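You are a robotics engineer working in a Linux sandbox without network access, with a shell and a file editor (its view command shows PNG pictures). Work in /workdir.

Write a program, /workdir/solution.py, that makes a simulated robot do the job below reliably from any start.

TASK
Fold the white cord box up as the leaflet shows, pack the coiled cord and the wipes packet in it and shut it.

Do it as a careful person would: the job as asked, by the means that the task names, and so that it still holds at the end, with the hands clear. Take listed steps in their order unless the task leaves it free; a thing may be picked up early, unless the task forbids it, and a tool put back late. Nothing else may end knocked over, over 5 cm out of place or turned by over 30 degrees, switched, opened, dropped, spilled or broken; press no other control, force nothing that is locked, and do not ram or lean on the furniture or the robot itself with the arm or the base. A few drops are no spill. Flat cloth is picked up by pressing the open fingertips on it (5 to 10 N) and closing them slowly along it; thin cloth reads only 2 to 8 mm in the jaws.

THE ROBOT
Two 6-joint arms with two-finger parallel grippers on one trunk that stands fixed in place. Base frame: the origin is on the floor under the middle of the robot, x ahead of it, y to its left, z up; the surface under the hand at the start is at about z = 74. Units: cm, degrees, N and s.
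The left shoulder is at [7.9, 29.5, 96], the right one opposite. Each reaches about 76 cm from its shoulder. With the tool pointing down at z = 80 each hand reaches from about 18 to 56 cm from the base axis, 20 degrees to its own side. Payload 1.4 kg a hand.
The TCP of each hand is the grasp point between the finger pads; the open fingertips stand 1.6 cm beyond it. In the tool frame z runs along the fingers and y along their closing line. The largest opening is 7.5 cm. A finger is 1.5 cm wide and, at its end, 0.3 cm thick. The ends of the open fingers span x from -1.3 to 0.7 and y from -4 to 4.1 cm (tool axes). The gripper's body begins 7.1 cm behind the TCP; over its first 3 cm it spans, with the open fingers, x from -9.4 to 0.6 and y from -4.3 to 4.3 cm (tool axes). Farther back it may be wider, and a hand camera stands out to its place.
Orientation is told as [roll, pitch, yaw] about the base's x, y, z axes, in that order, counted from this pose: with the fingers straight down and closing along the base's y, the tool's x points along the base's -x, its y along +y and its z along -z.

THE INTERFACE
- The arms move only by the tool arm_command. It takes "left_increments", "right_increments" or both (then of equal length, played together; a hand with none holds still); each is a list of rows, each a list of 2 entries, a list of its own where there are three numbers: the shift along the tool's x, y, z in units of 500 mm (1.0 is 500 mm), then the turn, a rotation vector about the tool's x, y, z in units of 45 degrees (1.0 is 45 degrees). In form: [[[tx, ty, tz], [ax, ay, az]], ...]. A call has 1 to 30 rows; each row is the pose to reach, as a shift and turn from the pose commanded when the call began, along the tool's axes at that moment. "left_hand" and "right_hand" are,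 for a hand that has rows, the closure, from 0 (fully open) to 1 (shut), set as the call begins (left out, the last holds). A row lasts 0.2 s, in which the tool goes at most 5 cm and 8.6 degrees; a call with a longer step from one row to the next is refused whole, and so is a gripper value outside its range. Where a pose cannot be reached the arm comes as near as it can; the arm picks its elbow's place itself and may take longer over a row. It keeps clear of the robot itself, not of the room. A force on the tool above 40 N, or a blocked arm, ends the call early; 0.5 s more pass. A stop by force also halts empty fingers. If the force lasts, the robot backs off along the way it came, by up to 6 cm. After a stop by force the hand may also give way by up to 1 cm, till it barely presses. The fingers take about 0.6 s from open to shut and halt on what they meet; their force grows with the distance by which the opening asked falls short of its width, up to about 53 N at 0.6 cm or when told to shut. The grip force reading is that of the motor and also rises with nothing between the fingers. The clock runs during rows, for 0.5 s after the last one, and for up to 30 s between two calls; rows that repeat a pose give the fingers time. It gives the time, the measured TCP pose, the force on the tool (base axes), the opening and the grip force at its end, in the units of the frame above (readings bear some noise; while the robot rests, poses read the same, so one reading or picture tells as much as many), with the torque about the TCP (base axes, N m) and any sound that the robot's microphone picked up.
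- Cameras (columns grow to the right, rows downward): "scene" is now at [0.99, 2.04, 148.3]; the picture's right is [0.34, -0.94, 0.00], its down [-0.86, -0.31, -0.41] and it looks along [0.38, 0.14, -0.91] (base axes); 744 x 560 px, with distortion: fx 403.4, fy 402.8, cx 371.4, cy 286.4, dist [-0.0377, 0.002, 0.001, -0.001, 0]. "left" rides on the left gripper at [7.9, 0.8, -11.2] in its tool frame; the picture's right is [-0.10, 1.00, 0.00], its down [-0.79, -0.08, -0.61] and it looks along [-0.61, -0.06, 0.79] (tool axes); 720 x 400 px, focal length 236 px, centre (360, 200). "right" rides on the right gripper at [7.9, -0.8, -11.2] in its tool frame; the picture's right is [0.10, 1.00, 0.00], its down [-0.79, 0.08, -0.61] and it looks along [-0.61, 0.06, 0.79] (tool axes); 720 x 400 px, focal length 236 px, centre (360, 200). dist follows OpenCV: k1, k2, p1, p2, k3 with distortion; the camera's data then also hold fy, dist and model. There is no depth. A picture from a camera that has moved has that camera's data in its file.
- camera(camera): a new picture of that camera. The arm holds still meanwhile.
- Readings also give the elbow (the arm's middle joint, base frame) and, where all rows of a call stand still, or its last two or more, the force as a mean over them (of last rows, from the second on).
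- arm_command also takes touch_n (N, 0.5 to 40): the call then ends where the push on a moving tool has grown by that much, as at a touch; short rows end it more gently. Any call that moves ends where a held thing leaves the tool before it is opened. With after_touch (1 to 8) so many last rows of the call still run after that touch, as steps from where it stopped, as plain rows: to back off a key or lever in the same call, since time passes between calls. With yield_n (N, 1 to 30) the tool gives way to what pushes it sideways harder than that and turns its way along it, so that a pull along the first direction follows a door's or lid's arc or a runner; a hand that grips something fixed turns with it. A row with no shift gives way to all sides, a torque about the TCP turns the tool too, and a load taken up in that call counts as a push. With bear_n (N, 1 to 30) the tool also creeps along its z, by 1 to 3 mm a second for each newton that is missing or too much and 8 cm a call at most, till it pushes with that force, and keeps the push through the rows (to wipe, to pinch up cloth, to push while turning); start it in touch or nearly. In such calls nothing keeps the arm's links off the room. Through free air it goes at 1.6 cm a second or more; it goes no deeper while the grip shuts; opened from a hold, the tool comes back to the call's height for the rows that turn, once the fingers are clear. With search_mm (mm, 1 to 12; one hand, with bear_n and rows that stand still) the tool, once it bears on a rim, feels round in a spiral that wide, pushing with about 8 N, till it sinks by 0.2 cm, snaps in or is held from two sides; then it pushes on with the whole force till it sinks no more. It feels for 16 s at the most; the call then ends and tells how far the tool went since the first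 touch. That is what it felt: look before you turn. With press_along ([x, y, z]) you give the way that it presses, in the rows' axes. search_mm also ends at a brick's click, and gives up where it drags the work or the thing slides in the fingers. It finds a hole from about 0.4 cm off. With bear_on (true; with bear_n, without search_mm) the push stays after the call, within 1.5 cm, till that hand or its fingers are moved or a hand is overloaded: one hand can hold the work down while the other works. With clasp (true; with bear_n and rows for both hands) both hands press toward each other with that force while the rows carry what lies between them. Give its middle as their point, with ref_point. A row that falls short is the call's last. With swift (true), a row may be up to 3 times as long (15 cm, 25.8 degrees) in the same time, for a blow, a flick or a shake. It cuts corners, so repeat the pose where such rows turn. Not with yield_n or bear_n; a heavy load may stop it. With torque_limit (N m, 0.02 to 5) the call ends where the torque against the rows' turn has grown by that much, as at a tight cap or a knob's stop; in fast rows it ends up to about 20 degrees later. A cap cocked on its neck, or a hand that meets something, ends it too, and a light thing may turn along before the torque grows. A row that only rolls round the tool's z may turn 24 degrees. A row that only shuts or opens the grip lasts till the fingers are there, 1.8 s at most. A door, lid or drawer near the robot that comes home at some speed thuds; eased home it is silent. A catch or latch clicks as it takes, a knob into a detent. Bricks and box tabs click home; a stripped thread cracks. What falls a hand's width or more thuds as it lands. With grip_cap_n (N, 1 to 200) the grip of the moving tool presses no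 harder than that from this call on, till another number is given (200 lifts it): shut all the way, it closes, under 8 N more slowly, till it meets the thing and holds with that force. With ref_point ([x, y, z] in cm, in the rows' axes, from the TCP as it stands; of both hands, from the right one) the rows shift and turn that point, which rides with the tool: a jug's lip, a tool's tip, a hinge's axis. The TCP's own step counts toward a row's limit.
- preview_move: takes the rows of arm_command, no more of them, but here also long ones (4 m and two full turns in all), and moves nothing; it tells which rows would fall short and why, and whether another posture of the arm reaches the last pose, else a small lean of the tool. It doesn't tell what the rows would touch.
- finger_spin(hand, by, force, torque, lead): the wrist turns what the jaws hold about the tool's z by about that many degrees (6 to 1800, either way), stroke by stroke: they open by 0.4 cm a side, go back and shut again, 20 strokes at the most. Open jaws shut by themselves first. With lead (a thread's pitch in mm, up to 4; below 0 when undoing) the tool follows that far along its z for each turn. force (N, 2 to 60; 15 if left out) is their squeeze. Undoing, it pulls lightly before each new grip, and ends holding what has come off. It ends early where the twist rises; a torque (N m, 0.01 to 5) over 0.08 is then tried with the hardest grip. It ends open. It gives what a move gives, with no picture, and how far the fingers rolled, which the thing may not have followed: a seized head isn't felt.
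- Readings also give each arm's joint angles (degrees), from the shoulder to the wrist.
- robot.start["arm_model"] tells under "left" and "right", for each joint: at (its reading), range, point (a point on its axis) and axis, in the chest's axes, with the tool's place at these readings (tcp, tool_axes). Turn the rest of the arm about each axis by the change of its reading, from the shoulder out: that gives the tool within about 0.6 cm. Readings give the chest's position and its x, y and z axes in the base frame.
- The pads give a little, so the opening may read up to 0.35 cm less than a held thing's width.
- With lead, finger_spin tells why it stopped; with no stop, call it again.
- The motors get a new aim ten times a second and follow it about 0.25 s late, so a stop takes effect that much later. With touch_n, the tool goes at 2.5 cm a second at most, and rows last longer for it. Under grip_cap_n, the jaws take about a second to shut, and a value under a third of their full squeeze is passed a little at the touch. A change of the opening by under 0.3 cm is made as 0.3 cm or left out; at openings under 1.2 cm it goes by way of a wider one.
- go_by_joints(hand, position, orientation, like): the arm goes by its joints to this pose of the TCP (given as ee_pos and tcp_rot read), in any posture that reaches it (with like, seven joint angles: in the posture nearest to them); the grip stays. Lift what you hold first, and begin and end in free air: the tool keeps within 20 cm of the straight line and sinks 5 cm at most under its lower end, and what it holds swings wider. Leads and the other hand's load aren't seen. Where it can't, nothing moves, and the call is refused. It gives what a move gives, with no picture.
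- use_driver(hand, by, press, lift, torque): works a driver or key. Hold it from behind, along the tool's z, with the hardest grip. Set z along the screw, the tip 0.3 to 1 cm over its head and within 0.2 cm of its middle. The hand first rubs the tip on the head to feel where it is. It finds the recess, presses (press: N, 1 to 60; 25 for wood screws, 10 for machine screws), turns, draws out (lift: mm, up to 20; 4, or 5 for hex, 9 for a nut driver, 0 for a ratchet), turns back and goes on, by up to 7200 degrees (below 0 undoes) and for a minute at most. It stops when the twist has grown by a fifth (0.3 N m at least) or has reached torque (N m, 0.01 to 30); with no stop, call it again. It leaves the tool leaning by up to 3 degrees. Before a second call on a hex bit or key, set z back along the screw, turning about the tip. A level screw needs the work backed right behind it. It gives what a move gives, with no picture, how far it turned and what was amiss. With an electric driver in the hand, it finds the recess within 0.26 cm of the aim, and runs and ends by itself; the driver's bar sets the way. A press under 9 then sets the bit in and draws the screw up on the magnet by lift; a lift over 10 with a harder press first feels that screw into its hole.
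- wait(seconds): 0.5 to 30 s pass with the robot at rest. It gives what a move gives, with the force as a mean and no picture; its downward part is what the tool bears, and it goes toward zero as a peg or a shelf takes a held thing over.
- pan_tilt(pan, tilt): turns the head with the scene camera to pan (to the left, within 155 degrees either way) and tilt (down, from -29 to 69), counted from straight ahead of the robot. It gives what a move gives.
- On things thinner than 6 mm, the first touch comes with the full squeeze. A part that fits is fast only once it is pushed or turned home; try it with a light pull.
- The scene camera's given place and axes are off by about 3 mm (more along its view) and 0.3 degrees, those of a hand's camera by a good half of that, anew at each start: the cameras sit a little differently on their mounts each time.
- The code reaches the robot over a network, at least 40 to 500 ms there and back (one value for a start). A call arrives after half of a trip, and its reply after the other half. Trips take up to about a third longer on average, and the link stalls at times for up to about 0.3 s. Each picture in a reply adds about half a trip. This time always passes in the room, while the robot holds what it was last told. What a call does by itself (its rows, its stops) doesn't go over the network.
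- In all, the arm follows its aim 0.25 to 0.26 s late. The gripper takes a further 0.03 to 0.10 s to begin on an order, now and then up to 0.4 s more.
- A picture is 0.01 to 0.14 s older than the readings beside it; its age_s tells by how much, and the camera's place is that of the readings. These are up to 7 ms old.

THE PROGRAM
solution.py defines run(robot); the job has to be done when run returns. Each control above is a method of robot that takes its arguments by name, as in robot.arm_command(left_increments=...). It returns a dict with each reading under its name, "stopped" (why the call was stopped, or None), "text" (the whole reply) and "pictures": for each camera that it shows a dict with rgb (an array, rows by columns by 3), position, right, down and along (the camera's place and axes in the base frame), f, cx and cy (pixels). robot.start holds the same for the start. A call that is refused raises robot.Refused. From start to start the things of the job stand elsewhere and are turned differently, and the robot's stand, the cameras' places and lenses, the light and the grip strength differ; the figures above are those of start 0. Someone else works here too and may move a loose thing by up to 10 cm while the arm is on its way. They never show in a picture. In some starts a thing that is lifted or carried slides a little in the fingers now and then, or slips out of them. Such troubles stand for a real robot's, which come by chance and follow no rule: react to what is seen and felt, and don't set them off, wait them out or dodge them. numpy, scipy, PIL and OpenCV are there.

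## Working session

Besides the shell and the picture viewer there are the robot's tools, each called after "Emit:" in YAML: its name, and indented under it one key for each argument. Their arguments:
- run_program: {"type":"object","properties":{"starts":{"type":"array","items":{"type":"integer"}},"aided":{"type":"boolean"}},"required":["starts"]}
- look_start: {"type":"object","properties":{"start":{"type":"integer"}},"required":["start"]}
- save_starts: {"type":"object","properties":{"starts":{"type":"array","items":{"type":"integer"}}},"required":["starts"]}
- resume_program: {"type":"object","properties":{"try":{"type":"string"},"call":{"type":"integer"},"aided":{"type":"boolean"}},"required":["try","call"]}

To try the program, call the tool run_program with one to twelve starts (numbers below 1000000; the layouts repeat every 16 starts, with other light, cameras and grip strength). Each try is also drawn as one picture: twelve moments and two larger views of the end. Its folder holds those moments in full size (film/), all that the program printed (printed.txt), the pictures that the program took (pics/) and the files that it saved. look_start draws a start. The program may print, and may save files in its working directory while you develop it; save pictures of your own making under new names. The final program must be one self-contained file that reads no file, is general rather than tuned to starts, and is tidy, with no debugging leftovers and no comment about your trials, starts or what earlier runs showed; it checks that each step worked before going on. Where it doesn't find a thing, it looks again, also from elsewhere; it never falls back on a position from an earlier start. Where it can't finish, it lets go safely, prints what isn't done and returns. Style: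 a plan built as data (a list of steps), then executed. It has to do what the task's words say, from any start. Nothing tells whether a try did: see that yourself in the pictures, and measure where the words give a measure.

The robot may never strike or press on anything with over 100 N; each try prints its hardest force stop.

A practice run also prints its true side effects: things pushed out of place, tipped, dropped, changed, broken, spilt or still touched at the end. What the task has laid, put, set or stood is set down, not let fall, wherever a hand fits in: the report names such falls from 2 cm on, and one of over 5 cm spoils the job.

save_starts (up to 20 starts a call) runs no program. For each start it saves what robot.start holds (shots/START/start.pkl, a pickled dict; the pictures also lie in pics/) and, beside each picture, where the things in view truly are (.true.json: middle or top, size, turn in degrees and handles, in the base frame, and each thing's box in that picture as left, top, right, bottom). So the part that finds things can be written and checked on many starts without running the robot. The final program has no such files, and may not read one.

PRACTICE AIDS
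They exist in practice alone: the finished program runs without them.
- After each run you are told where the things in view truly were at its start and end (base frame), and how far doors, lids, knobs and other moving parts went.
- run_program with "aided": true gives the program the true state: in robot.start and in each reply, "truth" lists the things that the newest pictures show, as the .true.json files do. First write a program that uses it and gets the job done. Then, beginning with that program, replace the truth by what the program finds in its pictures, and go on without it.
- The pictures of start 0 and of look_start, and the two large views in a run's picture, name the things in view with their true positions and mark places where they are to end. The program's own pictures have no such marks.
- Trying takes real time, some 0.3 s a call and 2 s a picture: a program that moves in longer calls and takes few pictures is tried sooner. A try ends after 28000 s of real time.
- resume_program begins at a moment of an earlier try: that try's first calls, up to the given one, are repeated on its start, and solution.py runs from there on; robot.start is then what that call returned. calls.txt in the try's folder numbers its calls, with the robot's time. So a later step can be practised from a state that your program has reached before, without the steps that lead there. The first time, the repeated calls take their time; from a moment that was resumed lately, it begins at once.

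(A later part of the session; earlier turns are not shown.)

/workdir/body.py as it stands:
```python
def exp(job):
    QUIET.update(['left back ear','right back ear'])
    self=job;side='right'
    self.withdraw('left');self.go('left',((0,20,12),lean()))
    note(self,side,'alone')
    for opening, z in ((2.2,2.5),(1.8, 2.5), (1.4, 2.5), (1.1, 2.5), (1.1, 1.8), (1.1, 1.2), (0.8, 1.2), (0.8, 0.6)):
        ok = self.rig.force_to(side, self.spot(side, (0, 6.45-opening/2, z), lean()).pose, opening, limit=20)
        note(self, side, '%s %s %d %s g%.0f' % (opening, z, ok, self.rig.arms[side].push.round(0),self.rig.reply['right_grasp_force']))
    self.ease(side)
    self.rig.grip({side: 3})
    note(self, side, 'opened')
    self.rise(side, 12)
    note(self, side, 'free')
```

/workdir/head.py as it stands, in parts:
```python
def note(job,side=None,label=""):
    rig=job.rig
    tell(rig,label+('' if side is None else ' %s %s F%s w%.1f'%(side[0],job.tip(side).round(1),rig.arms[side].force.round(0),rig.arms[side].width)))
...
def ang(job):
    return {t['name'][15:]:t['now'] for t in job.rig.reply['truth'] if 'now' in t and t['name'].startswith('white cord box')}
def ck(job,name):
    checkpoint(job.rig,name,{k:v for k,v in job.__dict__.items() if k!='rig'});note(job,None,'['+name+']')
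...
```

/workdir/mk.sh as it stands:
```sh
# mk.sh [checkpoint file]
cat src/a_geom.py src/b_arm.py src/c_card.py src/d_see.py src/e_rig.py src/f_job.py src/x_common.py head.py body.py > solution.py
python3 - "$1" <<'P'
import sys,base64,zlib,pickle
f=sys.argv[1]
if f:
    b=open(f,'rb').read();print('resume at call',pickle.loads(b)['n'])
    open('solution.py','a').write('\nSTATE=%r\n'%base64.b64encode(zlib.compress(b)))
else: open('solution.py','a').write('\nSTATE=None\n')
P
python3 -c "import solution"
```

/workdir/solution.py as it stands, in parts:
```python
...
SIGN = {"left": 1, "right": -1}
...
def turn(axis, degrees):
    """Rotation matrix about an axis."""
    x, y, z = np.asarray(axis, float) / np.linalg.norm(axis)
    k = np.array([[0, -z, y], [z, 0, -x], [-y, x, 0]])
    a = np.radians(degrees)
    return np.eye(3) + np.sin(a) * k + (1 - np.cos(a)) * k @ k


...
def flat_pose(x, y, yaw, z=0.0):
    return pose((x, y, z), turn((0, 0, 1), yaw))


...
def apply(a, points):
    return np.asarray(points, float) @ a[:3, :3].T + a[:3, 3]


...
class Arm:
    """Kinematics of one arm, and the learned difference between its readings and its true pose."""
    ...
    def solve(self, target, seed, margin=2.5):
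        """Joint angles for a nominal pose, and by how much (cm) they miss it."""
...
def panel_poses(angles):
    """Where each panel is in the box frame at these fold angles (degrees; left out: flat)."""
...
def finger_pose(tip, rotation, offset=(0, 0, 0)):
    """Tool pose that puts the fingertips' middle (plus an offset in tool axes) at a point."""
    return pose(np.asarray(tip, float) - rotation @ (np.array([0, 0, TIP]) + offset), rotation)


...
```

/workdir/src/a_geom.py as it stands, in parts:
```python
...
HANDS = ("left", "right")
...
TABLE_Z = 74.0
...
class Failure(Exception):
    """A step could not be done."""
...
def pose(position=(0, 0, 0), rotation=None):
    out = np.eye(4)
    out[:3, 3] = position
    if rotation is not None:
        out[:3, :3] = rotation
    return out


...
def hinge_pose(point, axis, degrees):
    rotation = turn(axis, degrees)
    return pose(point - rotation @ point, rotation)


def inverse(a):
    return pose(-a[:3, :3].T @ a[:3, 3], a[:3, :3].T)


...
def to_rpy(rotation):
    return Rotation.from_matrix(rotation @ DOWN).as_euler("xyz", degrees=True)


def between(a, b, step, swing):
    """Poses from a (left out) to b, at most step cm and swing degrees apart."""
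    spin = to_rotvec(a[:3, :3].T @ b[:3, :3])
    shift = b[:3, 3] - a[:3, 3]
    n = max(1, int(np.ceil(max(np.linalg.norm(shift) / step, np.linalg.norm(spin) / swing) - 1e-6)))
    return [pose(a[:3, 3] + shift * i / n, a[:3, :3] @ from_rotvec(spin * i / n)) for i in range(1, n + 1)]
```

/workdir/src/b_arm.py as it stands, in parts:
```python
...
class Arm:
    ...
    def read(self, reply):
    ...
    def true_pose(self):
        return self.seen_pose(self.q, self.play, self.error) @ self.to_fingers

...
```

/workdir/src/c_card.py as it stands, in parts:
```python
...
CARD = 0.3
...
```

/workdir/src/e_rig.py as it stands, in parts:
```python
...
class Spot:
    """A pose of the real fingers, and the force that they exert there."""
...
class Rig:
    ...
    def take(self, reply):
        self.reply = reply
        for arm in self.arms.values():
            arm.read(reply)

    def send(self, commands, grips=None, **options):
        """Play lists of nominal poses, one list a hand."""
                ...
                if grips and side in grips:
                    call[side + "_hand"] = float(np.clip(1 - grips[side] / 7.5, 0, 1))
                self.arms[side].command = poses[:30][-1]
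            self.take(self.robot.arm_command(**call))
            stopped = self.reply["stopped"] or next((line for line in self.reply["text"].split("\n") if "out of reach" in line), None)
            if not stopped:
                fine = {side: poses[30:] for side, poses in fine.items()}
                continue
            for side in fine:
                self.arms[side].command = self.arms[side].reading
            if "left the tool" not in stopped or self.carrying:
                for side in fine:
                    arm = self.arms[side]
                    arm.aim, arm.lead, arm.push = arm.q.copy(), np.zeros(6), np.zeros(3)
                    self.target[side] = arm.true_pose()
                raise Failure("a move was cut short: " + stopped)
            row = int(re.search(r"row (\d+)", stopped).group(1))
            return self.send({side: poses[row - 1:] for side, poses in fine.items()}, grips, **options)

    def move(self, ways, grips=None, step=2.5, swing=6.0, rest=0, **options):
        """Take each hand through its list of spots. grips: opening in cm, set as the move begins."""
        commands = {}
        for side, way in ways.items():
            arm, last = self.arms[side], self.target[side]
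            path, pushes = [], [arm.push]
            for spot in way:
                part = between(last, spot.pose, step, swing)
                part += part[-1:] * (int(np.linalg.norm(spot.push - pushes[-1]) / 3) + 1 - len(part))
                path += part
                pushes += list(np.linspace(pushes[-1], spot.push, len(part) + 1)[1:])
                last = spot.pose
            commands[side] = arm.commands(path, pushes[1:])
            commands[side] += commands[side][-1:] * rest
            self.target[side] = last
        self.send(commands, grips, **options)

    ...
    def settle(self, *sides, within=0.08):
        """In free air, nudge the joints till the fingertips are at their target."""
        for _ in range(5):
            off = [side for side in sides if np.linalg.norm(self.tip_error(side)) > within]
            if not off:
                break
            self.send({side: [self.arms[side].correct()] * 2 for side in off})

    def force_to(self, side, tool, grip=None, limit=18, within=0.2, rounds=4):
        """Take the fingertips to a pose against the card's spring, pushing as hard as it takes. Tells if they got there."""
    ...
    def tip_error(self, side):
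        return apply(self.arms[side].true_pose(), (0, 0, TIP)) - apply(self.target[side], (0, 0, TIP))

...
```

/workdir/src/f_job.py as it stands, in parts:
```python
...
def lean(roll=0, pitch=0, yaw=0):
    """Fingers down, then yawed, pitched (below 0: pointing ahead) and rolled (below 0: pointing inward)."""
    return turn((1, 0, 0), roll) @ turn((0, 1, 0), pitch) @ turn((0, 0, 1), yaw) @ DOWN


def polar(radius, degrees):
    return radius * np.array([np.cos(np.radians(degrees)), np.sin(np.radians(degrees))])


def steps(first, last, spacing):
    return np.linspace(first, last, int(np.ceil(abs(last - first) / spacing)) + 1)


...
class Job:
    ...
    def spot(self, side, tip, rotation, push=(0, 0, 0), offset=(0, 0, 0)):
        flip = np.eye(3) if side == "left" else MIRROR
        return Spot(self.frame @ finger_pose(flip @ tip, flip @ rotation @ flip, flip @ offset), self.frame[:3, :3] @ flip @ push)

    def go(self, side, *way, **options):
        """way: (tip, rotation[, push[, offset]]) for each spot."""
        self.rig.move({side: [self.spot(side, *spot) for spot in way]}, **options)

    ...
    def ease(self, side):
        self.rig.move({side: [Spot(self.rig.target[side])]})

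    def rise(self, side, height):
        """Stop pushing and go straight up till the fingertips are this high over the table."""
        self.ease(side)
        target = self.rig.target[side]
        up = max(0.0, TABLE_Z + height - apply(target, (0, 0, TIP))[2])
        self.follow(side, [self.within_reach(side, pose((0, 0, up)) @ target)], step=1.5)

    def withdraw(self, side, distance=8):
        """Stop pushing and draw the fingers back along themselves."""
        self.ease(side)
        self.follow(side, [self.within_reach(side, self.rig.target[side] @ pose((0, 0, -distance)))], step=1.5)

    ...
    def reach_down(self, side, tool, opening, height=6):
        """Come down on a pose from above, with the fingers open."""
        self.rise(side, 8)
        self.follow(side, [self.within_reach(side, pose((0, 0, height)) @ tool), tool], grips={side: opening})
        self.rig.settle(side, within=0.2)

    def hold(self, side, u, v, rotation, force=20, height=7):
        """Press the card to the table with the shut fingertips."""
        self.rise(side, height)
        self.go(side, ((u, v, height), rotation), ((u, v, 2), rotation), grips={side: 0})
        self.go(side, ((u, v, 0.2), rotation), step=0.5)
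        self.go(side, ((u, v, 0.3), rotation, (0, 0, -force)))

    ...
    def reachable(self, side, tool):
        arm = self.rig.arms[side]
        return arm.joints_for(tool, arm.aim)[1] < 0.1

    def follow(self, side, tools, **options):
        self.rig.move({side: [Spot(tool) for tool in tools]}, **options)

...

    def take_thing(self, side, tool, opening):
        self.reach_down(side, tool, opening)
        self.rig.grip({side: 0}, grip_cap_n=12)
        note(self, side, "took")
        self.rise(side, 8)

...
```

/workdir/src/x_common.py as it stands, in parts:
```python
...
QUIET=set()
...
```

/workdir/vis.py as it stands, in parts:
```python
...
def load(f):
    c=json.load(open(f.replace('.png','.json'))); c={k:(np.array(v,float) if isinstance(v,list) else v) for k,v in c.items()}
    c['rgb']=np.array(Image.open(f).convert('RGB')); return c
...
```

Emit:
resume_program:
  try: "044_start4"
  call: 340
  aided: true

```text
start 4: the program ran to its end; ended at 586 s after 1 calls; force stops 0; side effects: cord box inner is still touched; picture: runs/046_start4/film.png
truly, at the start (base frame, cm): white cord box middle [37.6, 4.7, 74.1], turned -91.0 degrees; coiled cord middle [48.0, 26.0, 74.8], turned 103.0 degrees; white cord box inside top [37.8, 4.7, 74.3], turned -91.0 degrees; wipes packet middle [33.4, -21.0, 74.8], turned 142.0 degrees; white cord box right front ear middle [28.6, -6.0, 74.1], turned to -0.0 degrees (shut 90.0, open 0.0); white cord box right side middle [37.5, -6.1, 74.1], turned to -0.0 degrees (shut 90.0, open 0.0); white cord box right back ear middle [46.0, -6.1, 74.1], turned to 0.0 degrees (shut 90.0, open 0.0); white cord box front wall middle [29.0, 4.8, 74.1], turned to -0.0 degrees (shut 90.0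, open 0.0); white cord box left front ear middle [28.9, 15.5, 74.1], turned to -0.0 degrees (shut 90.0, open 0.0); white cord box wall top middle [26.3, 4.8, 74.1], turned to -0.0 degrees (shut 90.0, open 0.0); white cord box inner wall middle [23.6, 4.8, 74.1], turned to 0.0 degrees (shut 90.0, open 0.0); white cord box left side middle [37.7, 15.5, 74.1], turned to -0.0 degrees (shut 90.0, open 0.0); white cord box back wall middle [46.2, 4.6, 74.1], turned to -0.0 degrees (shut 90.0, open 0.0); white cord box right lid wing middle [54.5, -5.2, 74.1], turned to 0.0 degrees (shut 90.0, open 0.0); white cord box left back ear middle [46.3, 15.3, 74.1], turned to 0.0 degrees (shut 90.0, open 0.0); white cord box lid middle [54.3, 4.5, 74.1], turned to -0.0 degrees (shut 90.0, open 0.0)
truly, at the end (base frame, cm): white cord box middle [32.0, -0.8, 74.1], turned -2.0 degrees; coiled cord middle [47.7, 42.6, 74.8], turned 100.0 degrees; white cord box inside top [32.0, -0.6, 74.3], turned -2.0 degrees; wipes packet middle [51.4, -22.1, 74.8], turned 179.0 degrees; white cord box inner wall middle [31.8, -5.4, 76.7], turned to 56.4 degrees (shut 90.0, open 0.0); white cord box front wall middle [31.8, -7.0, 76.5], turned to 90.1 degrees (shut 90.0, open 0.0); white cord box wall top middle [31.8, -6.7, 78.8], turned to 97.5 degrees (shut 90.0, open 0.0); white cord box left front ear middle [26.3, -6.5, 76.5], turned to 90.1 degrees (shut 90.0, open 0.0); white cord box left back ear middle [26.5, 5.2, 76.5], turned to 91.9 degrees (shut 90.0, open 0.0); white cord box left side middle [23.6, -0.5, 76.5], turned to 90.5 degrees (shut 90.0, open 0.0); white cord box right back ear middle [37.9, 4.9, 76.5], turned to 91.1 degrees (shut 90.0, open 0.0); white cord box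 right side middle [40.4, -1.1, 76.5], turned to 90.5 degrees (shut 90.0, open 0.0); white cord box back wall middle [32.3, 7.8, 74.1], turned to 0.0 degrees (shut 90.0, open 0.0); white cord box lid middle [32.6, 15.9, 74.2], turned to 0.0 degrees (shut 90.0, open 0.0); white cord box left lid wing middle [23.0, 16.6, 74.2], turned to 0.9 degrees (shut 90.0, open 0.0); white cord box right lid wing middle [42.3, 15.8, 74.2], turned to 0.8 degrees (shut 90.0, open 0.0)
truly, parts that move: white cord box right front ear turns from 90 (shut) to 0 (open) degrees: -0 at the start, -0 to -0 on the way, -0 at the end; white cord box right side turns from 90 (shut) to 0 (open) degrees: -0 at the start, -0 to 90.5 on the way, 90.5 at the end; white cord box right back ear turns from 90 (shut) to 0 (open) degrees: 0 at the start, 0 to 91.1 on the way, 91.1 at the end; white cord box front wall turns from 90 (shut) to 0 (open) degrees: -0 at the start, -0 to 90.3 on the way, 90.1 at the end; white cord box left front ear turns from 90 (shut) to 0 (open) degrees: -0 at the start, -0 to 90.4 on the way, 90.1 at the end; white cord box wall top turns from 90 (shut) to 0 (open) degrees: -0 at the start, -0 to 98.2 on the way, 97.5 at the end; white cord box inner wall turns from 90 (shut) to 0 (open) degrees: 0 at the start, 0 to 57.5 on the way, 56.4 at the end; white cord box left side turns from 90 (shut) to 0 (open) degrees: -0 at the start, -0 to 90.5 on the way, 90.5 at the end
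FAIL a move was cut short: left hand out of reach, approached as far as the arm can: row 6 (row 6: the arm would meet the other arm; short by 0.6 cm and 1.0 degrees)
 | Ls90 Rs90 Lf90 F90 T98 I56 | 32.0 -0.8 74.1 y88.0 t0
```

```bash
cd /workdir && sed -i "s/self.withdraw('left');/self.rig.move({'left':[Spot(self.rig.target['left']@pose((0,0,-8)))]},step=1);/" body.py && sh mk.sh runs/044_start4/ck_rolled.pkl
```

```text
resume at call 340
```

Emit:
resume_program:
  try: "044_start4"
  call: 340
  aided: true

```text
start 4: the program ran to its end; ended at 620 s after 33 calls; force stops 0; side effects: none; picture: runs/047_start4/film.png
truly, at the start (base frame, cm): white cord box middle [37.6, 4.7, 74.1], turned -91.0 degrees; coiled cord middle [48.0, 26.0, 74.8], turned 103.0 degrees; white cord box inside top [37.8, 4.7, 74.3], turned -91.0 degrees; wipes packet middle [33.4, -21.0, 74.8], turned 142.0 degrees; white cord box right front ear middle [28.6, -6.0, 74.1], turned to -0.0 degrees (shut 90.0, open 0.0); white cord box right side middle [37.5, -6.1, 74.1], turned to -0.0 degrees (shut 90.0, open 0.0); white cord box right back ear middle [46.0, -6.1, 74.1], turned to 0.0 degrees (shut 90.0, open 0.0); white cord box front wall middle [29.0, 4.8, 74.1], turned to -0.0 degrees (shut 90.0, open 0.0); white cord box left front ear middle [28.9, 15.5, 74.1], turned to -0.0 degrees (shut 90.0, open 0.0); white cord box wall top middle [26.3, 4.8, 74.1], turned to -0.0 degrees (shut 90.0, open 0.0); white cord box inner wall middle [23.6, 4.8, 74.1], turned to 0.0 degrees (shut 90.0, open 0.0); white cord box left side middle [37.7, 15.5, 74.1], turned to -0.0 degrees (shut 90.0, open 0.0); white cord box back wall middle [46.2, 4.6, 74.1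], turned to -0.0 degrees (shut 90.0, open 0.0); white cord box right lid wing middle [54.5, -5.2, 74.1], turned to 0.0 degrees (shut 90.0, open 0.0); white cord box left back ear middle [46.3, 15.3, 74.1], turned to 0.0 degrees (shut 90.0, open 0.0); white cord box lid middle [54.3, 4.5, 74.1], turned to -0.0 degrees (shut 90.0, open 0.0)
truly, at the end (base frame, cm): white cord box middle [32.2, 0.2, 74.2], turned -1.0 degrees; coiled cord middle [47.7, 42.6, 74.8], turned 100.0 degrees; white cord box inside top [32.2, 0.4, 74.3], turned -1.0 degrees; wipes packet middle [51.4, -22.1, 74.8], turned 179.0 degrees; white cord box wall top middle [32.0, -5.8, 78.9], turned to 82.3 degrees (shut 90.0, open 0.0); white cord box inner wall middle [32.0, -5.4, 76.6], turned to 96.7 degrees (shut 90.0, open 0.0); white cord box front wall middle [32.0, -6.1, 76.5], turned to 89.4 degrees (shut 90.0, open 0.0); white cord box left front ear middle [26.5, -5.6, 76.6], turned to 89.6 degrees (shut 90.0, open 0.0); white cord box lid middle [32.6, 16.9, 74.2], turned to 0.0 degrees (shut 90.0, open 0.0); white cord box right side middle [40.6, 0.0, 76.5], turned to 88.8 degrees (shut 90.0, open 0.0); white cord box left side middle [23.7, 0.4, 76.5], turned to 88.9 degrees (shut 90.0, open 0.0); white cord box lid flap middle [32.8, 24.6, 74.2], turned to 0.4 degrees (shut 90.0, open 0.0); white cord box right lid wing middle [42.3, 16.9, 74.2], turned to 0.7 degrees (shut 90.0, open 0.0); white cord box right back ear middle [38.1, 5.9, 76.6], turned to 91.1 degrees (shut 90.0, open 0.0); white cord box left back ear middle [26.5, 6.2, 76.6], turned to 91.9 degrees (shut 90.0, open 0.0); white cord box back wall middle [32.4, 8.8, 74.2], turned to -0.2 degrees (shut 90.0,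 open 0.0)
truly, parts that move: white cord box right front ear turns from 90 (shut) to 0 (open) degrees: -0 at the start, -0 to -0 on the way, -0 at the end; white cord box right side turns from 90 (shut) to 0 (open) degrees: -0 at the start, -0 to 90.5 on the way, 88.8 at the end; white cord box right back ear turns from 90 (shut) to 0 (open) degrees: 0 at the start, 0 to 91.1 on the way, 91.1 at the end; white cord box front wall turns from 90 (shut) to 0 (open) degrees: -0 at the start, -0 to 90.3 on the way, 89.4 at the end; white cord box left front ear turns from 90 (shut) to 0 (open) degrees: -0 at the start, -0 to 90.7 on the way, 89.6 at the end; white cord box wall top turns from 90 (shut) to 0 (open) degrees: -0 at the start, -0 to 98.2 on the way, 82.3 at the end; white cord box inner wall turns from 90 (shut) to 0 (open) degrees: 0 at the start, 0 to 98.1 on the way, 96.7 at the end; white cord box left side turns from 90 (shut) to 0 (open) degrees: -0 at the start, -0 to 90.5 on the way, 88.9 at the end
alone r [-0.2  6.1  1.2] F[0. 1. 4.] w2.6 | Ls90 Rs90 Lf90 F90 T98 I56 | 32.0 -0.6 74.1 y87.6 t0
   STOP 346 stopped in row 1 (right hand): the held thing left the tool; the commanded pose is now the measured one
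2.2 2.5 0 [0. 1. 2.] g3 r [0.4 4.6 2.6] F[ 0. -1. -0.] w2.2 | Ls90 Rs90 Lf90 F88 T83 I75 | 32.5 0.6 74.8 y88.0 t2
   STOP 348 stopped in row 1 (right hand): the held thing left the tool; the commanded pose is now the measured one
1.8 2.5 0 [-0. -1.  1.] g2 r [-0.2  5.7  2.7] F[-1.  1. -0.] w1.8 | Ls89 Rs89 Lf90 F88 T80 I81 | 32.0 0.2 74.3 y88.0 t1
1.4 2.5 1 [-0. -0. -3.] g5 r [0.1 5.8 2.5] F[4. 4. 0.] w1.5 | Ls88 Rs88 Lf90 F89 T78 I90 | 32.1 0.2 74.2 y88.2 t0
1.1 2.5 1 [-0. -0. -3.] g15 r [0.1 5.8 2.5] F[4. 4. 1.] w1.3 | Ls88 Rs88 Lf90 F90 T75 I95 | 32.1 0.2 74.2 y88.2 t0
1.1 1.8 0 [ -0.   1. -13.] g15 r [0.  5.8 2.2] F[-2. -1. 19.] w1.3 | Ls88 Rs88 Lf91 F90 T75 I95 | 32.1 0.2 74.1 y88.2 t0
1.1 1.2 0 [  0.   2. -20.] g18 r [-0.   5.8  1.8] F[-2. -2. 27.] w1.4 | Ls88 Rs88 Lf91 F90 T74 I95 | 32.1 0.2 74.1 y88.2 t0
   SOUND 365 heard: click, click
0.8 1.2 0 [-1. -0. -8.] g12 r [0.1 6.  0.7] F[3. 3. 6.] w0.9 | Ls89 Rs89 Lf90 F90 T82 I98 | 32.2 0.2 74.2 y88.6 t0
0.8 0.6 1 [-1. -0. -8.] g12 r [0.1 6.  0.5] F[-1. -1. 12.] w0.9 | Ls89 Rs89 Lf90 F90 T82 I98 | 32.2 0.2 74.2 y88.6 t0
opened r [0.2 6.2 0.5] F[-1. -0.  3.] w3.0 | Ls89 Rs89 Lf90 F89 T82 I97 | 32.2 0.2 74.2 y88.6 t0
free r [ 0.5  5.8 12. ] F[-1.  1. -4.] w3.0 | Ls89 Rs89 Lf90 F89 T82 I97 | 32.2 0.2 74.2 y88.6 t0
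```

```bash
cd /workdir && cat reach.py | head -30; cat > reach2.py <<'E'
import pickle,numpy as np
from solution import *
st=pickle.load(open('shots/4/start.pkl','rb'))
arm=Arm('left',st)
def wing(box,wall,angle,beta,tilt=0):
    name=wall+' lid wing';s=SIGN[wall]
    p=box@panel_poses({'back wall':beta,name:angle})[name]
    radial,up=s*p[:3,1],p[:3,0]
    return finger_pose(apply(p,(19,s*10.8,.15)),np.c_[-radial,np.cross(up,radial),-up]@turn((0,1,0),tilt))
for beta in (50,65,80):
  for x0,y0 in ((33,-1),(37,-1),(40,-1),(40,-6),(37,-6),(37,4),(43,-3)):
    box=flat_pose(x0,y0,90,74);out=[]
    for wall in ('left','right'):
        ok=[]
        for rng in (range(75,-1,-5),range(75,181,5)):
            q=arm.solve(wing(box,wall,75,beta,5),np.array([-30,30,80,60,0,0.]))[0]
            q=arm.solve(wing(box,wall,75,beta,5),arm.q)[0]
            for a in rng:
                q,m=arm.solve(wing(box,wall,a,beta,np.interp(a,(100,160),(0,12))),q)
                if m>0.1: break
                ok.append(a)
        out.append((min(ok),max(ok)) if ok else None)
    print(beta,x0,y0,out)
print(arm.limits)
E
python3 reach2.py
```

```text
import pickle,sys
from solution import *
st=pickle.load(open('shots/4/start.pkl','rb'))
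arm=Arm('left',st)
print(arm.limits.T, arm.points)
def ok(tip,R,seed=None):
    q,m=arm.joints_for(finger_pose(tip,R),arm.q if seed is None else seed);return m<0.1,q
if __name__=='__main__':
  for pitch in (10,0,-10,-20,-30):
    row=[]
    for z in (75,78,82,86,90,95,100):
        good=[x for x in np.arange(14,75,0.5) if ok((x,30,z),lean(0,pitch))[0]]
        row.append('%d:%.0f-%.1f'%(z,good[0]-arm.points[0][0],good[-1]-arm.points[0][0]) if good else '-')
    print(pitch,row)
50 33 -1 [(30, 180), (0, 140)]
50 37 -1 [(35, 180), (0, 140)]
50 40 -1 [(40, 180), (0, 135)]
50 40 -6 [(25, 180), (0, 145)]
50 37 -6 [(25, 180), (0, 150)]
50 37 4 [(50, 180), (0, 130)]
50 43 -3 [(35, 180), (0, 140)]
65 33 -1 [(15, 180), (0, 150)]
65 37 -1 [(25, 180), (0, 145)]
65 40 -1 [(25, 180), (0, 145)]
65 40 -6 [(20, 180), (0, 150)]
65 37 -6 [(15, 180), (0, 155)]
65 37 4 [(35, 180), (0, 140)]
65 43 -3 [(30, 180), (60, 145)]
80 33 -1 [(5, 180), (0, 155)]
80 37 -1 [(15, 180), (0, 155)]
80 40 -1 [(20, 180), None]
80 40 -6 [(15, 180), None]
80 37 -6 [(10, 180), None]
80 37 4 [(20, 180), (0, 145)]
80 43 -3 [(20, 180), None]
[[-148.  173.]
 [ -88.  118.]
 [   2.  175.]
 [ -88.   88.]
 [   2.  178.]
 [-118.  118.]]
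```

```bash
cd /workdir && python3 - <<'P'
s=open('src/f_job.py').read()
a=s.index('    def take_thing')
s=s[:a]+'''    def take_by_front(self, side="right"):
        grip = inverse(self.box) @ self.spot(side, (0, 5.9, 2.0), lean()).pose
        self.reach_down(side, self.box @ grip, 4)
        self.rig.grip({side: 0}, grip_cap_n=20)
        note(self, side, "took")
        return grip

    def raise_lid(self, goal):
        side = "left"
        self.locate()
        grip = self.take_by_front()
        self.follow("right", [pose((0, 0, 0.3)) @ box @ grip for box in [self.box] + between(self.box, goal, 1.5, 4)], step=1.5)
        self.box = goal
        self.rise(side, 8)
        self.go(side, ((0, 30, 8), lean(-30)), ((0, 29, 2.5), lean(-50)), grips={side: 0})
        tilts = [self.box @ hinge_pose(np.array([-6.4, 0, 0]), (0, 1, 0), -angle) @ grip for angle in steps(0, 10, 3)]
        self.follow("right", tilts)
        note(self, side, 'tilted')
        self.go(side, ((0, 27, 1.0), lean(-50)), ((0, 24, 1.0), lean(-50)), step=1.0)
        self.follow("right", tilts[:0:-1])
        self.rig.grip({"right": 3.5}, grip_cap_n=200)
        self.hold("right", -1.5, -1, lean(-20), height=8)
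        self.locate()
        note(self, side, 'held')

        def rising(angle, force=1.5):
            y, w = polar(17.6, angle) + polar(0.4, angle - 90)
            return (0, 6.23 + y, 0.15 + w), lean(np.interp(angle, (10, 60, 95), (-50, -45, -35))), (0, *polar(force, angle + 90))
        self.go(side, *[rising(angle) for angle in steps(8, 97, 5)], step=1.2)
        note(self, side, 'up')
        self.rig.robot.wait(seconds=15)
        self.go(side, *[rising(angle, 0) for angle in steps(92, 42, 5)], step=1.2)
        note(self, side, 'back')

    def wing_grip(self, wall, angle, back, hand_angle=0):
        name, outward = wall + " lid wing", SIGN[wall]
        hand_angle = max(angle, hand_angle)
        axes, panel = (self.box @ panel_poses({"back wall": back, name: a})[name] for a in (hand_angle, angle))
        radial, up = outward * axes[:3, 1], axes[:3, 0]
        rotation = np.c_[-radial, np.cross(up, radial), -up] @ turn((0, 1, 0), np.interp(hand_angle, (100, 160), (0, 12)))
        return finger_pose(apply(panel, (18.6, outward * 10.4, CARD / 2)), rotation)

    def fold_wing(self, wall, rest):
        side, name = "left", wall + " lid wing"

        def at(angle, back=65, hand_angle=0):
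            return self.wing_grip(wall, angle, back, hand_angle)
        behind = pose((0, 0, -5))
        first = next(angle for angle in range(0, 60, 3)
                     if all(self.reachable(side, tool) for tool in (at(0, rest, angle) @ behind, at(0, rest, angle), at(angle, rest))))
        self.follow(side, [self.rig.target[side] @ pose((0, 0, -4))])
        self.follow(side, [at(40, rest) @ pose((0, 0, -9)), at(0, rest, first) @ pose((0, 0, -9)), at(0, rest, first)], grips={side: 6})
        self.rig.settle(side, within=0.2)
        note(self, side, 'at')
        self.follow(side, [at(first, rest)], grips={side: 0}, step=0.4, rest=3, grip_cap_n=200)
        note(self, side, 'pinched %d' % first)
        self.follow(side, [at(angle, np.interp(angle, (first, 90), (rest, 65))) for angle in steps(first, 120, 8)])
        last = next(angle for angle in range(153, 120, -3) if self.reachable(side, at(angle)))
        self.follow(side, [at(angle) for angle in steps(120, last, 8)])
        self.rig.robot.wait(seconds=15)
        note(self, side, 'last %d' % last)
        self.follow(side, [at(angle, np.interp(angle, (88, last), (rest, 65))) for angle in steps(last, 88, 8)])
        self.rig.grip({side: 3})
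        self.follow(side, [self.rig.target[side] @ pose((0, 0, -5))])
        note(self, side)

'''+s[a:]
open('src/f_job.py','w').write(s)
P
cat > body.py <<'E'
def exp(job):
    QUIET.update(['left back ear','right back ear','left front ear','right front ear'])
    self=job;side='right'
    self.rig.move({'left':[Spot(self.rig.target['left']@pose((0,0,-8)))]},step=1);self.go('left',((0,20,12),lean()))
    for opening, z in ((2.2,2.5),(1.8, 2.5), (1.4, 2.5), (1.1, 2.5), (0.8, 2.5),(0.8,1.8), (0.8, 1.2), (0.8, 0.6)):
        ok = self.rig.force_to(side, self.spot(side, (0, 6.45-opening/2, z), lean()).pose, opening, limit=15)
        note(self, side, '%s %s %d %s g%.0f' % (opening, z, ok, self.rig.arms[side].push.round(0),self.rig.reply['right_grasp_force']))
    self.ease(side)
    self.rig.grip({side: 3})
    self.rise(side, 8);ck(job,'fw')
    QUIET.update(['left side','right side'])
    job.raise_lid(flat_pose(38,-6,90,TABLE_Z));ck(job,'lid')
    job.fold_wing('right',ang(job)['back wall']);ck(job,'rw')
    job.fold_wing('left',ang(job)['back wall']);ck(job,'lw')
E
sh mk.sh runs/044_start4/ck_rolled.pkl
```

```text
resume at call 340
```

Emit:
resume_program:
  try: "044_start4"
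  call: 340
  aided: true

```text
start 4: the program crashed; ended at 680 s after 61 calls; force stops 0; side effects: cord box is still touched; picture: runs/048_start4/film.png
truly, at the start (base frame, cm): white cord box middle [37.6, 4.7, 74.1], turned -91.0 degrees; coiled cord middle [48.0, 26.0, 74.8], turned 103.0 degrees; white cord box inside top [37.8, 4.7, 74.3], turned -91.0 degrees; wipes packet middle [33.4, -21.0, 74.8], turned 142.0 degrees; white cord box right front ear middle [28.6, -6.0, 74.1], turned to -0.0 degrees (shut 90.0, open 0.0); white cord box right side middle [37.5, -6.1, 74.1], turned to -0.0 degrees (shut 90.0, open 0.0); white cord box right back ear middle [46.0, -6.1, 74.1], turned to 0.0 degrees (shut 90.0, open 0.0); white cord box front wall middle [29.0, 4.8, 74.1], turned to -0.0 degrees (shut 90.0, open 0.0); white cord box left front ear middle [28.9, 15.5, 74.1], turned to -0.0 degrees (shut 90.0, open 0.0); white cord box wall top middle [26.3, 4.8, 74.1], turned to -0.0 degrees (shut 90.0, open 0.0); white cord box inner wall middle [23.6, 4.8, 74.1], turned to 0.0 degrees (shut 90.0, open 0.0); white cord box left side middle [37.7, 15.5, 74.1], turned to -0.0 degrees (shut 90.0, open 0.0); white cord box back wall middle [46.2, 4.6, 74.1], turned to -0.0 degrees (shut 90.0, open 0.0); white cord box right lid wing middle [54.5, -5.2, 74.1], turned to 0.0 degrees (shut 90.0, open 0.0); white cord box left back ear middle [46.3, 15.3, 74.1], turned to 0.0 degrees (shut 90.0, open 0.0); white cord box lid middle [54.3, 4.5, 74.1], turned to -0.0 degrees (shut 90.0, open 0.0)
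truly, at the end (base frame, cm): white cord box middle [38.0, -6.0, 74.1], turned 0.0 degrees; coiled cord middle [47.7, 42.6, 74.8], turned 100.0 degrees; white cord box inside top [38.0, -5.9, 74.3], turned 0.0 degrees; wipes packet middle [51.4, -22.1, 74.8], turned 179.0 degrees; white cord box inner wall middle [37.9, -11.6, 76.6], turned to 97.0 degrees (shut 90.0, open 0.0); white cord box front wall middle [37.9, -12.3, 76.5], turned to 89.4 degrees (shut 90.0, open 0.0); white cord box left back ear middle [32.2, -0.2, 76.5], turned to 91.9 degrees (shut 90.0, open 0.0); white cord box left side middle [29.5, -6.0, 76.5], turned to 88.8 degrees (shut 90.0, open 0.0); white cord box wall top middle [37.9, -12.0, 78.9], turned to 82.0 degrees (shut 90.0, open 0.0); white cord box left front ear middle [32.4, -11.9, 76.6], turned to 89.6 degrees (shut 90.0, open 0.0); white cord box back wall middle [38.0, 2.6, 74.1], turned to 0.1 degrees (shut 90.0, open 0.0); white cord box right back ear middle [43.8, -0.2, 76.5], turned to 91.1 degrees (shut 90.0, open 0.0); white cord box right side middle [46.4, -6.1, 76.5], turned to 88.8 degrees (shut 90.0, open 0.0); white cord box lid middle [38.0, 10.7, 74.2], turned to -0.1 degrees (shut 90.0, open 0.0); white cord box lid flap middle [38.0, 18.3, 74.2], turned to 1.1 degrees (shut 90.0, open 0.0); white cord box right lid wing middle [47.7, 10.9, 74.2], turned to 0.7 degrees (shut 90.0, open 0.0)
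truly, parts that move: white cord box right front ear turns from 90 (shut) to 0 (open) degrees: -0 at the start, -0 to -0 on the way, -0 at the end; white cord box right side turns from 90 (shut) to 0 (open) degrees: -0 at the start, -0 to 90.5 on the way, 88.8 at the end; white cord box right back ear turns from 90 (shut) to 0 (open) degrees: 0 at the start, 0 to 91.1 on the way, 91.1 at the end; white cord box front wall turns from 90 (shut) to 0 (open) degrees: -0 at the start, -0 to 90.5 on the way, 89.4 at the end; white cord box left front ear turns from 90 (shut) to 0 (open) degrees: -0 at the start, -0 to 91 on the way, 89.6 at the end; white cord box wall top turns from 90 (shut) to 0 (open) degrees: -0 at the start, -0 to 98.2 on the way, 82 at the end; white cord box inner wall turns from 90 (shut) to 0 (open) degrees: 0 at the start, 0 to 109.6 on the way, 97 at the end; white cord box left side turns from 90 (shut) to 0 (open) degrees: -0 at the start, -0 to 90.5 on the way, 88.8 at the end
   STOP 346 stopped in row 1 (right hand): the held thing left the tool; the commanded pose is now the measured one
2.2 2.5 0 [0. 1. 2.] g3 r [0.4 4.6 2.6] F[ 0. -1. -0.] w2.2 | Ls90 Rs90 F88 T83 I75 | 32.5 0.6 74.8 y88.0 t2
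   STOP 348 stopped in row 1 (right hand): the held thing left the tool; the commanded pose is now the measured one
1.8 2.5 0 [-0. -1.  1.] g2 r [-0.2  5.7  2.7] F[-1.  1. -0.] w1.8 | Ls89 Rs89 F88 T80 I81 | 32.0 0.2 74.3 y88.0 t1
1.4 2.5 1 [-0. -0. -3.] g5 r [0.1 5.8 2.5] F[4. 4. 0.] w1.5 | Ls88 Rs88 F89 T78 I90 | 32.1 0.2 74.2 y88.2 t0
1.1 2.5 1 [-0. -0. -3.] g15 r [0.1 5.8 2.5] F[4. 4. 1.] w1.3 | Ls88 Rs88 F90 T75 I95 | 32.1 0.2 74.2 y88.2 t0
0.8 2.5 1 [-1. -1. -3.] g8 r [0.  6.1 2.4] F[1. 3. 0.] w0.9 | Ls88 Rs88 F90 T70 I110 | 32.1 0.1 74.2 y88.2 t0
   SOUND 360 heard: click, click
0.8 1.8 1 [ -0.   1. -11.] g11 r [0.  6.  1.8] F[-1. -0. 14.] w1.0 | Ls89 Rs89 F90 T80 I100 | 32.1 0.2 74.1 y88.4 t0
0.8 1.2 1 [ -0.   1. -11.] g10 r [0.1 6.  1. ] F[ 0.  1. 13.] w0.9 | Ls89 Rs89 F90 T81 I99 | 32.1 0.2 74.1 y88.6 t0
0.8 0.6 1 [ -0.   1. -11.] g11 r [0.1 5.9 0.5] F[ 0. -1. 14.] w1.0 | Ls89 Rs89 F90 T82 I99 | 32.2 0.2 74.1 y88.6 t0
[fw] | Ls89 Rs89 F89 T82 I98 | 32.2 0.2 74.2 y88.6 t0
took r [0.1 5.6 1.7] F[-1. -2.  4.] w0.9 | F90 T82 I98 | 32.2 0.5 74.1 y88.6 t0
tilted l [ 2.3 24.1  1.9] F[-2. -1.  3.] w0.0 | F90 T82 I98 D-4 | 37.9 -6.5 75.0 y90.0 t8
held l [ 2.1 18.8  1.9] F[ 4.  2. -4.] w0.0 | F89 T82 I97 | 38.0 -6.0 74.1 y90.0 t0
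up l [ 1.2  3.6 23.8] F[-8.  3. -3.] w0.0 | F89 T82 I97 | 38.0 -6.0 74.1 y89.8 t0
back l [ 1.6 17.1 13.2] F[0. 0. 3.] w0.0 | F89 T82 I97 | 38.0 -6.0 74.1 y89.6 t0
[lid] | F89 T82 I97 | 38.0 -6.0 74.1 y89.6 t0
Traceback (most recent call last):
  File "solution.py", line 970, in run
    try: exp(job)
         ~~~^^^^^
  File "solution.py", line 998, in exp
    job.fold_wing('right',ang(job)['back wall']);ck(job,'rw')
    ~~~~~~~~~~~~~^^^^^^^^^^^^^^^^^^^^^^^^^^^^^^^
  File "solution.py", line 857, in fold_wing
    first = next(angle for angle in range(0, 60, 3)
StopIteration
```

```bash
cd /workdir && python3 - <<'P'
s=open('src/e_rig.py').read()
a=s.index('            for side in fine:\n                self.arms[side].command = self.arms[side].reading');b=s.index('    def move(self, ways')
s=s[:a]+'''            reset = HANDS if self.reply["stopped"] else list(fine)
            fine = {side: fine.get(side, [self.arms[side].command] * 30) for side in reset}
            for side in reset:
                self.arms[side].command = self.arms[side].reading
            if "left the tool" not in stopped or self.carrying:
                for side in reset:
                    arm = self.arms[side]
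                    arm.aim, arm.lead, arm.push = arm.q.copy(), np.zeros(6), np.zeros(3)
                    self.target[side] = arm.true_pose()
                raise Failure("a move was cut short: " + stopped)
            row = int(re.search(r"row (\\d+)", stopped).group(1))
            return self.send({side: poses[row - 1:] if side in commands else poses[:1] for side, poses in fine.items()}, grips, **options)

'''+s[b:]
open('src/e_rig.py','w').write(s)
P
cat > body.py <<'E'
def exp(job):
    QUIET.update(['left back ear','right back ear','left front ear','right front ear'])
    self=job;side='right'
    a=self.rig.arms['left'];a.command=a.reading;a.push=np.zeros(3)
    self.withdraw('left');self.go('left',((0,20,12),lean()))
    print(self.rig.tip_error('left'))
    self.rig.robot.go_by_joints(hand='left',position=list(a.command[:3,3]),orientation=list(to_rpy(a.command[:3,:3])))
    self.go('left',((0,21,12),lean()))
    print(self.rig.tip_error('left'))
    for opening, z in ((2.2,2.5),(1.4, 2.5), (0.8, 2.5),(0.8,1.8), (0.8, 1.2)):
        ok = self.rig.force_to(side, self.spot(side, (0, 6.45-opening/2, z), lean()).pose, opening, limit=15)
        note(self, side, '%s %s %d %s g%.0f' % (opening, z, ok, self.rig.arms[side].push.round(0),self.rig.reply['right_grasp_force']))
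    self.ease(side)
    self.rig.grip({side: 3})
    self.rise(side, 8);ck(job,'fw')
    QUIET.update(['left side','right side','front wall','wall top','inner wall'])
    job.raise_lid(flat_pose(38,-6,90,TABLE_Z));ck(job,'lid')
    job.fold_wing('right',ang(job)['back wall']);ck(job,'rw')
    job.fold_wing('left',ang(job)['back wall']);ck(job,'lw')
E
sh mk.sh runs/044_start4/ck_rolled.pkl
```

```text
resume at call 340
```

Emit:
resume_program:
  try: "044_start4"
  call: 340
  aided: true

```text
start 4: the program ran to its end; ended at 715 s after 70 calls; force stops 0; side effects: cord box is still touched; picture: runs/049_start4/film.png
truly, at the start (base frame, cm): white cord box middle [37.6, 4.7, 74.1], turned -91.0 degrees; coiled cord middle [48.0, 26.0, 74.8], turned 103.0 degrees; white cord box inside top [37.8, 4.7, 74.3], turned -91.0 degrees; wipes packet middle [33.4, -21.0, 74.8], turned 142.0 degrees; white cord box right front ear middle [28.6, -6.0, 74.1], turned to -0.0 degrees (shut 90.0, open 0.0); white cord box right side middle [37.5, -6.1, 74.1], turned to -0.0 degrees (shut 90.0, open 0.0); white cord box right back ear middle [46.0, -6.1, 74.1], turned to 0.0 degrees (shut 90.0, open 0.0); white cord box front wall middle [29.0, 4.8, 74.1], turned to -0.0 degrees (shut 90.0, open 0.0); white cord box left front ear middle [28.9, 15.5, 74.1], turned to -0.0 degrees (shut 90.0, open 0.0); white cord box wall top middle [26.3, 4.8, 74.1], turned to -0.0 degrees (shut 90.0, open 0.0); white cord box inner wall middle [23.6, 4.8, 74.1], turned to 0.0 degrees (shut 90.0, open 0.0); white cord box left side middle [37.7, 15.5, 74.1], turned to -0.0 degrees (shut 90.0, open 0.0); white cord box back wall middle [46.2, 4.6, 74.1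], turned to -0.0 degrees (shut 90.0, open 0.0); white cord box right lid wing middle [54.5, -5.2, 74.1], turned to 0.0 degrees (shut 90.0, open 0.0); white cord box left back ear middle [46.3, 15.3, 74.1], turned to 0.0 degrees (shut 90.0, open 0.0); white cord box lid middle [54.3, 4.5, 74.1], turned to -0.0 degrees (shut 90.0, open 0.0)
truly, at the end (base frame, cm): white cord box middle [38.0, -6.2, 74.1], turned 0.0 degrees; coiled cord middle [47.7, 42.6, 74.8], turned 100.0 degrees; white cord box inside top [38.0, -6.1, 74.3], turned 0.0 degrees; wipes packet middle [51.4, -22.1, 74.8], turned 179.0 degrees; white cord box inner wall middle [38.0, -11.8, 76.6], turned to 98.4 degrees (shut 90.0, open 0.0); white cord box left back ear middle [32.1, -0.4, 76.5], turned to 91.9 degrees (shut 90.0, open 0.0); white cord box left side middle [29.5, -6.3, 76.5], turned to 88.7 degrees (shut 90.0, open 0.0); white cord box front wall middle [38.0, -12.5, 76.5], turned to 89.5 degrees (shut 90.0, open 0.0); white cord box wall top middle [38.0, -12.2, 78.9], turned to 80.6 degrees (shut 90.0, open 0.0); white cord box left front ear middle [32.5, -12.2, 76.6], turned to 89.6 degrees (shut 90.0, open 0.0); white cord box back wall middle [37.9, 1.7, 75.8], turned to 44.6 degrees (shut 90.0, open 0.0); white cord box right back ear middle [43.7, -0.3, 76.5], turned to 91.1 degrees (shut 90.0, open 0.0); white cord box right side middle [46.4, -6.2, 76.5], turned to 88.7 degrees (shut 90.0, open 0.0); white cord box lid flap middle [37.9, 13.2, 86.5], turned to -3.2 degrees (shut 90.0, open 0.0); white cord box right lid wing middle [45.9, 6.6, 82.8], turned to 87.1 degrees (shut 90.0, open 0.0); white cord box lid middle [37.9, 7.6, 81.4], turned to -1.5 degrees (shut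 90.0, open 0.0)
truly, parts that move: white cord box right front ear turns from 90 (shut) to 0 (open) degrees: -0 at the start, -0 to -0 on the way, -0 at the end; white cord box right side turns from 90 (shut) to 0 (open) degrees: -0 at the start, -0 to 90.5 on the way, 88.7 at the end; white cord box right back ear turns from 90 (shut) to 0 (open) degrees: 0 at the start, 0 to 91.1 on the way, 91.1 at the end; white cord box front wall turns from 90 (shut) to 0 (open) degrees: -0 at the start, -0 to 90.3 on the way, 89.5 at the end; white cord box left front ear turns from 90 (shut) to 0 (open) degrees: -0 at the start, -0 to 90.4 on the way, 89.6 at the end; white cord box wall top turns from 90 (shut) to 0 (open) degrees: -0 at the start, -0 to 98.2 on the way, 80.6 at the end; white cord box inner wall turns from 90 (shut) to 0 (open) degrees: 0 at the start, 0 to 103.1 on the way, 98.4 at the end; white cord box left side turns from 90 (shut) to 0 (open) degrees: -0 at the start, -0 to 90.5 on the way, 88.7 at the end
[ 0.05 -0.24 -0.03]
[-0.22  0.29  0.11]
2.2 2.5 0 [-0.  2.  0.] g6 r [0.2 4.9 2.4] F[-4. -4.  1.] w2.2 | Ls90 Rs90 F89 T97 I62 | 32.4 0.3 75.0 y88.0 t4
1.4 2.5 0 [-1. -1.  1.] g18 r [-0.1  5.9  2.6] F[ 4.  4. -3.] w1.6 | Ls90 Rs90 F89 T79 I89 B4 | 32.0 -0.1 74.8 y88.4 t5
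0.8 2.5 0 [-1.  2.  1.] g20 r [0.2 6.  2.4] F[ 3.  3. -3.] w0.9 | Ls89 Rs89 F90 T77 I103 | 32.3 0.0 75.1 y88.4 t1
0.8 1.8 1 [-1.  1.  2.] g20 r [0.  6.  1.8] F[-1. -1.  1.] w0.9 | Ls89 Rs89 F90 T77 I103 | 32.2 0.1 74.5 y88.6 t1
0.8 1.2 1 [-1.  1.  1.] g20 r [-0.1  6.1  1.3] F[ 0. -1.  4.] w0.9 | Ls89 Rs89 F90 T78 I103 | 32.0 0.0 74.2 y88.6 t0
[fw] | Ls89 Rs89 F90 T79 I100 | 32.0 0.0 74.2 y88.3 t0
took r [-0.2  6.   2. ] F[5. 4. 0.] w0.9 |  | 32.0 -0.1 74.2 y88.4 t0
tilted l [ 0.1 29.2  2.2] F[-4. -3.  2.] w0.0 |  | 38.0 -6.8 75.0 y90.2 t8
   SOUND 387 heard: click, click
held l [-0.3 24.5  0.7] F[ 4.  3. -4.] w0.0 | B5 D4 | 38.2 -6.5 74.1 y90.0 t0
up l [-0.2  4.1 17.8] F[-7.  5. -2.] w0.0 | B89 D11 P3 | 38.2 -6.5 74.1 y90.0 t0
back l [-0.  19.7 11.4] F[-0.  0.  3.] w0.0 | B46 | 38.2 -6.5 74.1 y90.0 t0
[lid] | B46 | 38.2 -6.5 74.1 y90.0 t0
at l [10.5 14.7  9.1] F[ 3.  0. -2.] w6.0 | B46 | 38.2 -6.5 74.1 y90.2 t0
pinched 0 l [10.4 14.7  9.2] F[ 3. -0. -0.] w0.2 | B46 | 38.2 -6.5 74.1 y90.2 t0
last 153 l [ 5.9 11.2 11.6] F[10. -4.  0.] w0.2 | B60 D4 Rw147 P-14 | 38.0 -6.3 74.2 y91.6 t0
 l [ 8.9 16.5 14.6] F[-1. -0. -2.] w3.0 | B45 Rw87 P-3 | 38.0 -6.2 74.1 y90.4 t0
[rw] | B45 Rw87 P-3 | 38.0 -6.2 74.1 y90.4 t0
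FAIL the left arm cannot reach [28.1 15.6 90.9]
 | B45 Rw87 P-3 | 38.0 -6.2 74.1 y90.4 t0
```

```bash
cd /workdir && python3 - <<'P'
s=open('src/f_job.py').read()
s=s.replace("behind = pose((0, 0, -5))","behind = pose((0, 0, -7))")
s=s.replace('''        self.follow(side, [self.rig.target[side] @ pose((0, 0, -4))])
        self.follow(side, [at(40, rest) @ pose((0, 0, -9)), at(0, rest, first) @ pose((0, 0, -9)), at(0, rest, first)], grips={side: 6})''',
'''        self.follow(side, [self.rig.target[side] @ pose((0, 0, -4))])
        self.follow(side, [at(0, rest, 70) @ pose((0, 0, -9)), at(0, rest, first) @ behind, at(0, rest, first)], grips={side: 6})''')
a=s.index('    def take_thing')
s=s[:a]+'''    def flap_grip(self, angle, back):
        panel = self.box @ panel_poses({"back wall": back, "lid flap": angle})["lid flap"]
        up, across = panel[:3, 0], panel[:3, 1]
        return finger_pose(apply(panel, (23.9, 0, CARD / 2)), np.c_[across, np.cross(across, up), -up])

    def fold_flap(self, rest):
        side = "left"
        at = self.flap_grip
        self.follow(side, [at(30, rest) @ pose((0, 0, -8)), at(0, rest) @ pose((0, 0, -5)), at(0, rest)], grips={side: 5})
        self.rig.settle(side, within=0.2)
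        self.rig.grip({side: 0}, grip_cap_n=200)
        note(self, side, 'pinched')
        for a, b in ((40, 40), (80, 32), (100, 28), (115, 25)):
            self.follow(side, [at(a, b)], step=1, swing=4)
            note(self, side, '%d' % a)
        self.rig.robot.wait(seconds=15)
        self.follow(side, [at(100, 28), at(70, rest)], step=1, swing=4)
        self.rig.grip({side: 3})
        self.follow(side, [self.rig.target[side] @ pose((0, 0, -5))])
        note(self, side)

'''+s[a:]
open('src/f_job.py','w').write(s)
P
cat > body.py <<'E'
def exp(job):
    QUIET.update(['left back ear','right back ear','left front ear','right front ear'])
    self=job;side='left'
    QUIET.update(['left side','right side','front wall','wall top','inner wall'])
    job.fold_wing('left',ang(job)['back wall']);ck(job,'lw')
    self.withdraw('right');self.hold('right',-1.5,0,lean(-35),height=8);self.locate()
    def rising(angle, force=1.5):
        y, w = polar(14.6, angle) + polar(0.4, angle - 90)
        return (0, 6.23 + y, 0.15 + w), lean(np.interp(angle, (10, 60, 95), (-60, -60, -45))), (0, *polar(force, angle + 90))
    self.go(side,((0,26,16),lean(-30)),((0,27,8),lean(-70)),((0,19,8.5),lean(-75)),grips={side:0})
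    self.go(side,((0,15,10.5),lean(-70)),*[rising(a) for a in steps(60,96,6)],step=1)
    note(self,side,'up')
    for i in range(4): self.rig.take(self.rig.robot.wait(seconds=30));note(self,side)
    self.go(side,*[rising(a,0) for a in steps(90,60,6)],((0,15,10.5),lean(-70)),((0,19,8.5),lean(-75)),((0,27,8),lean(-70)),((0,26,16),lean(-30)),step=1)
    note(self,side,'back')
    self.rig.take(self.rig.robot.wait(seconds=30));note(self,side)
    job.fold_flap(ang(job)['back wall']);ck(job,'flap')
E
sh mk.sh runs/049_start4/ck_rw.pkl
```

```text
resume at call 409
```

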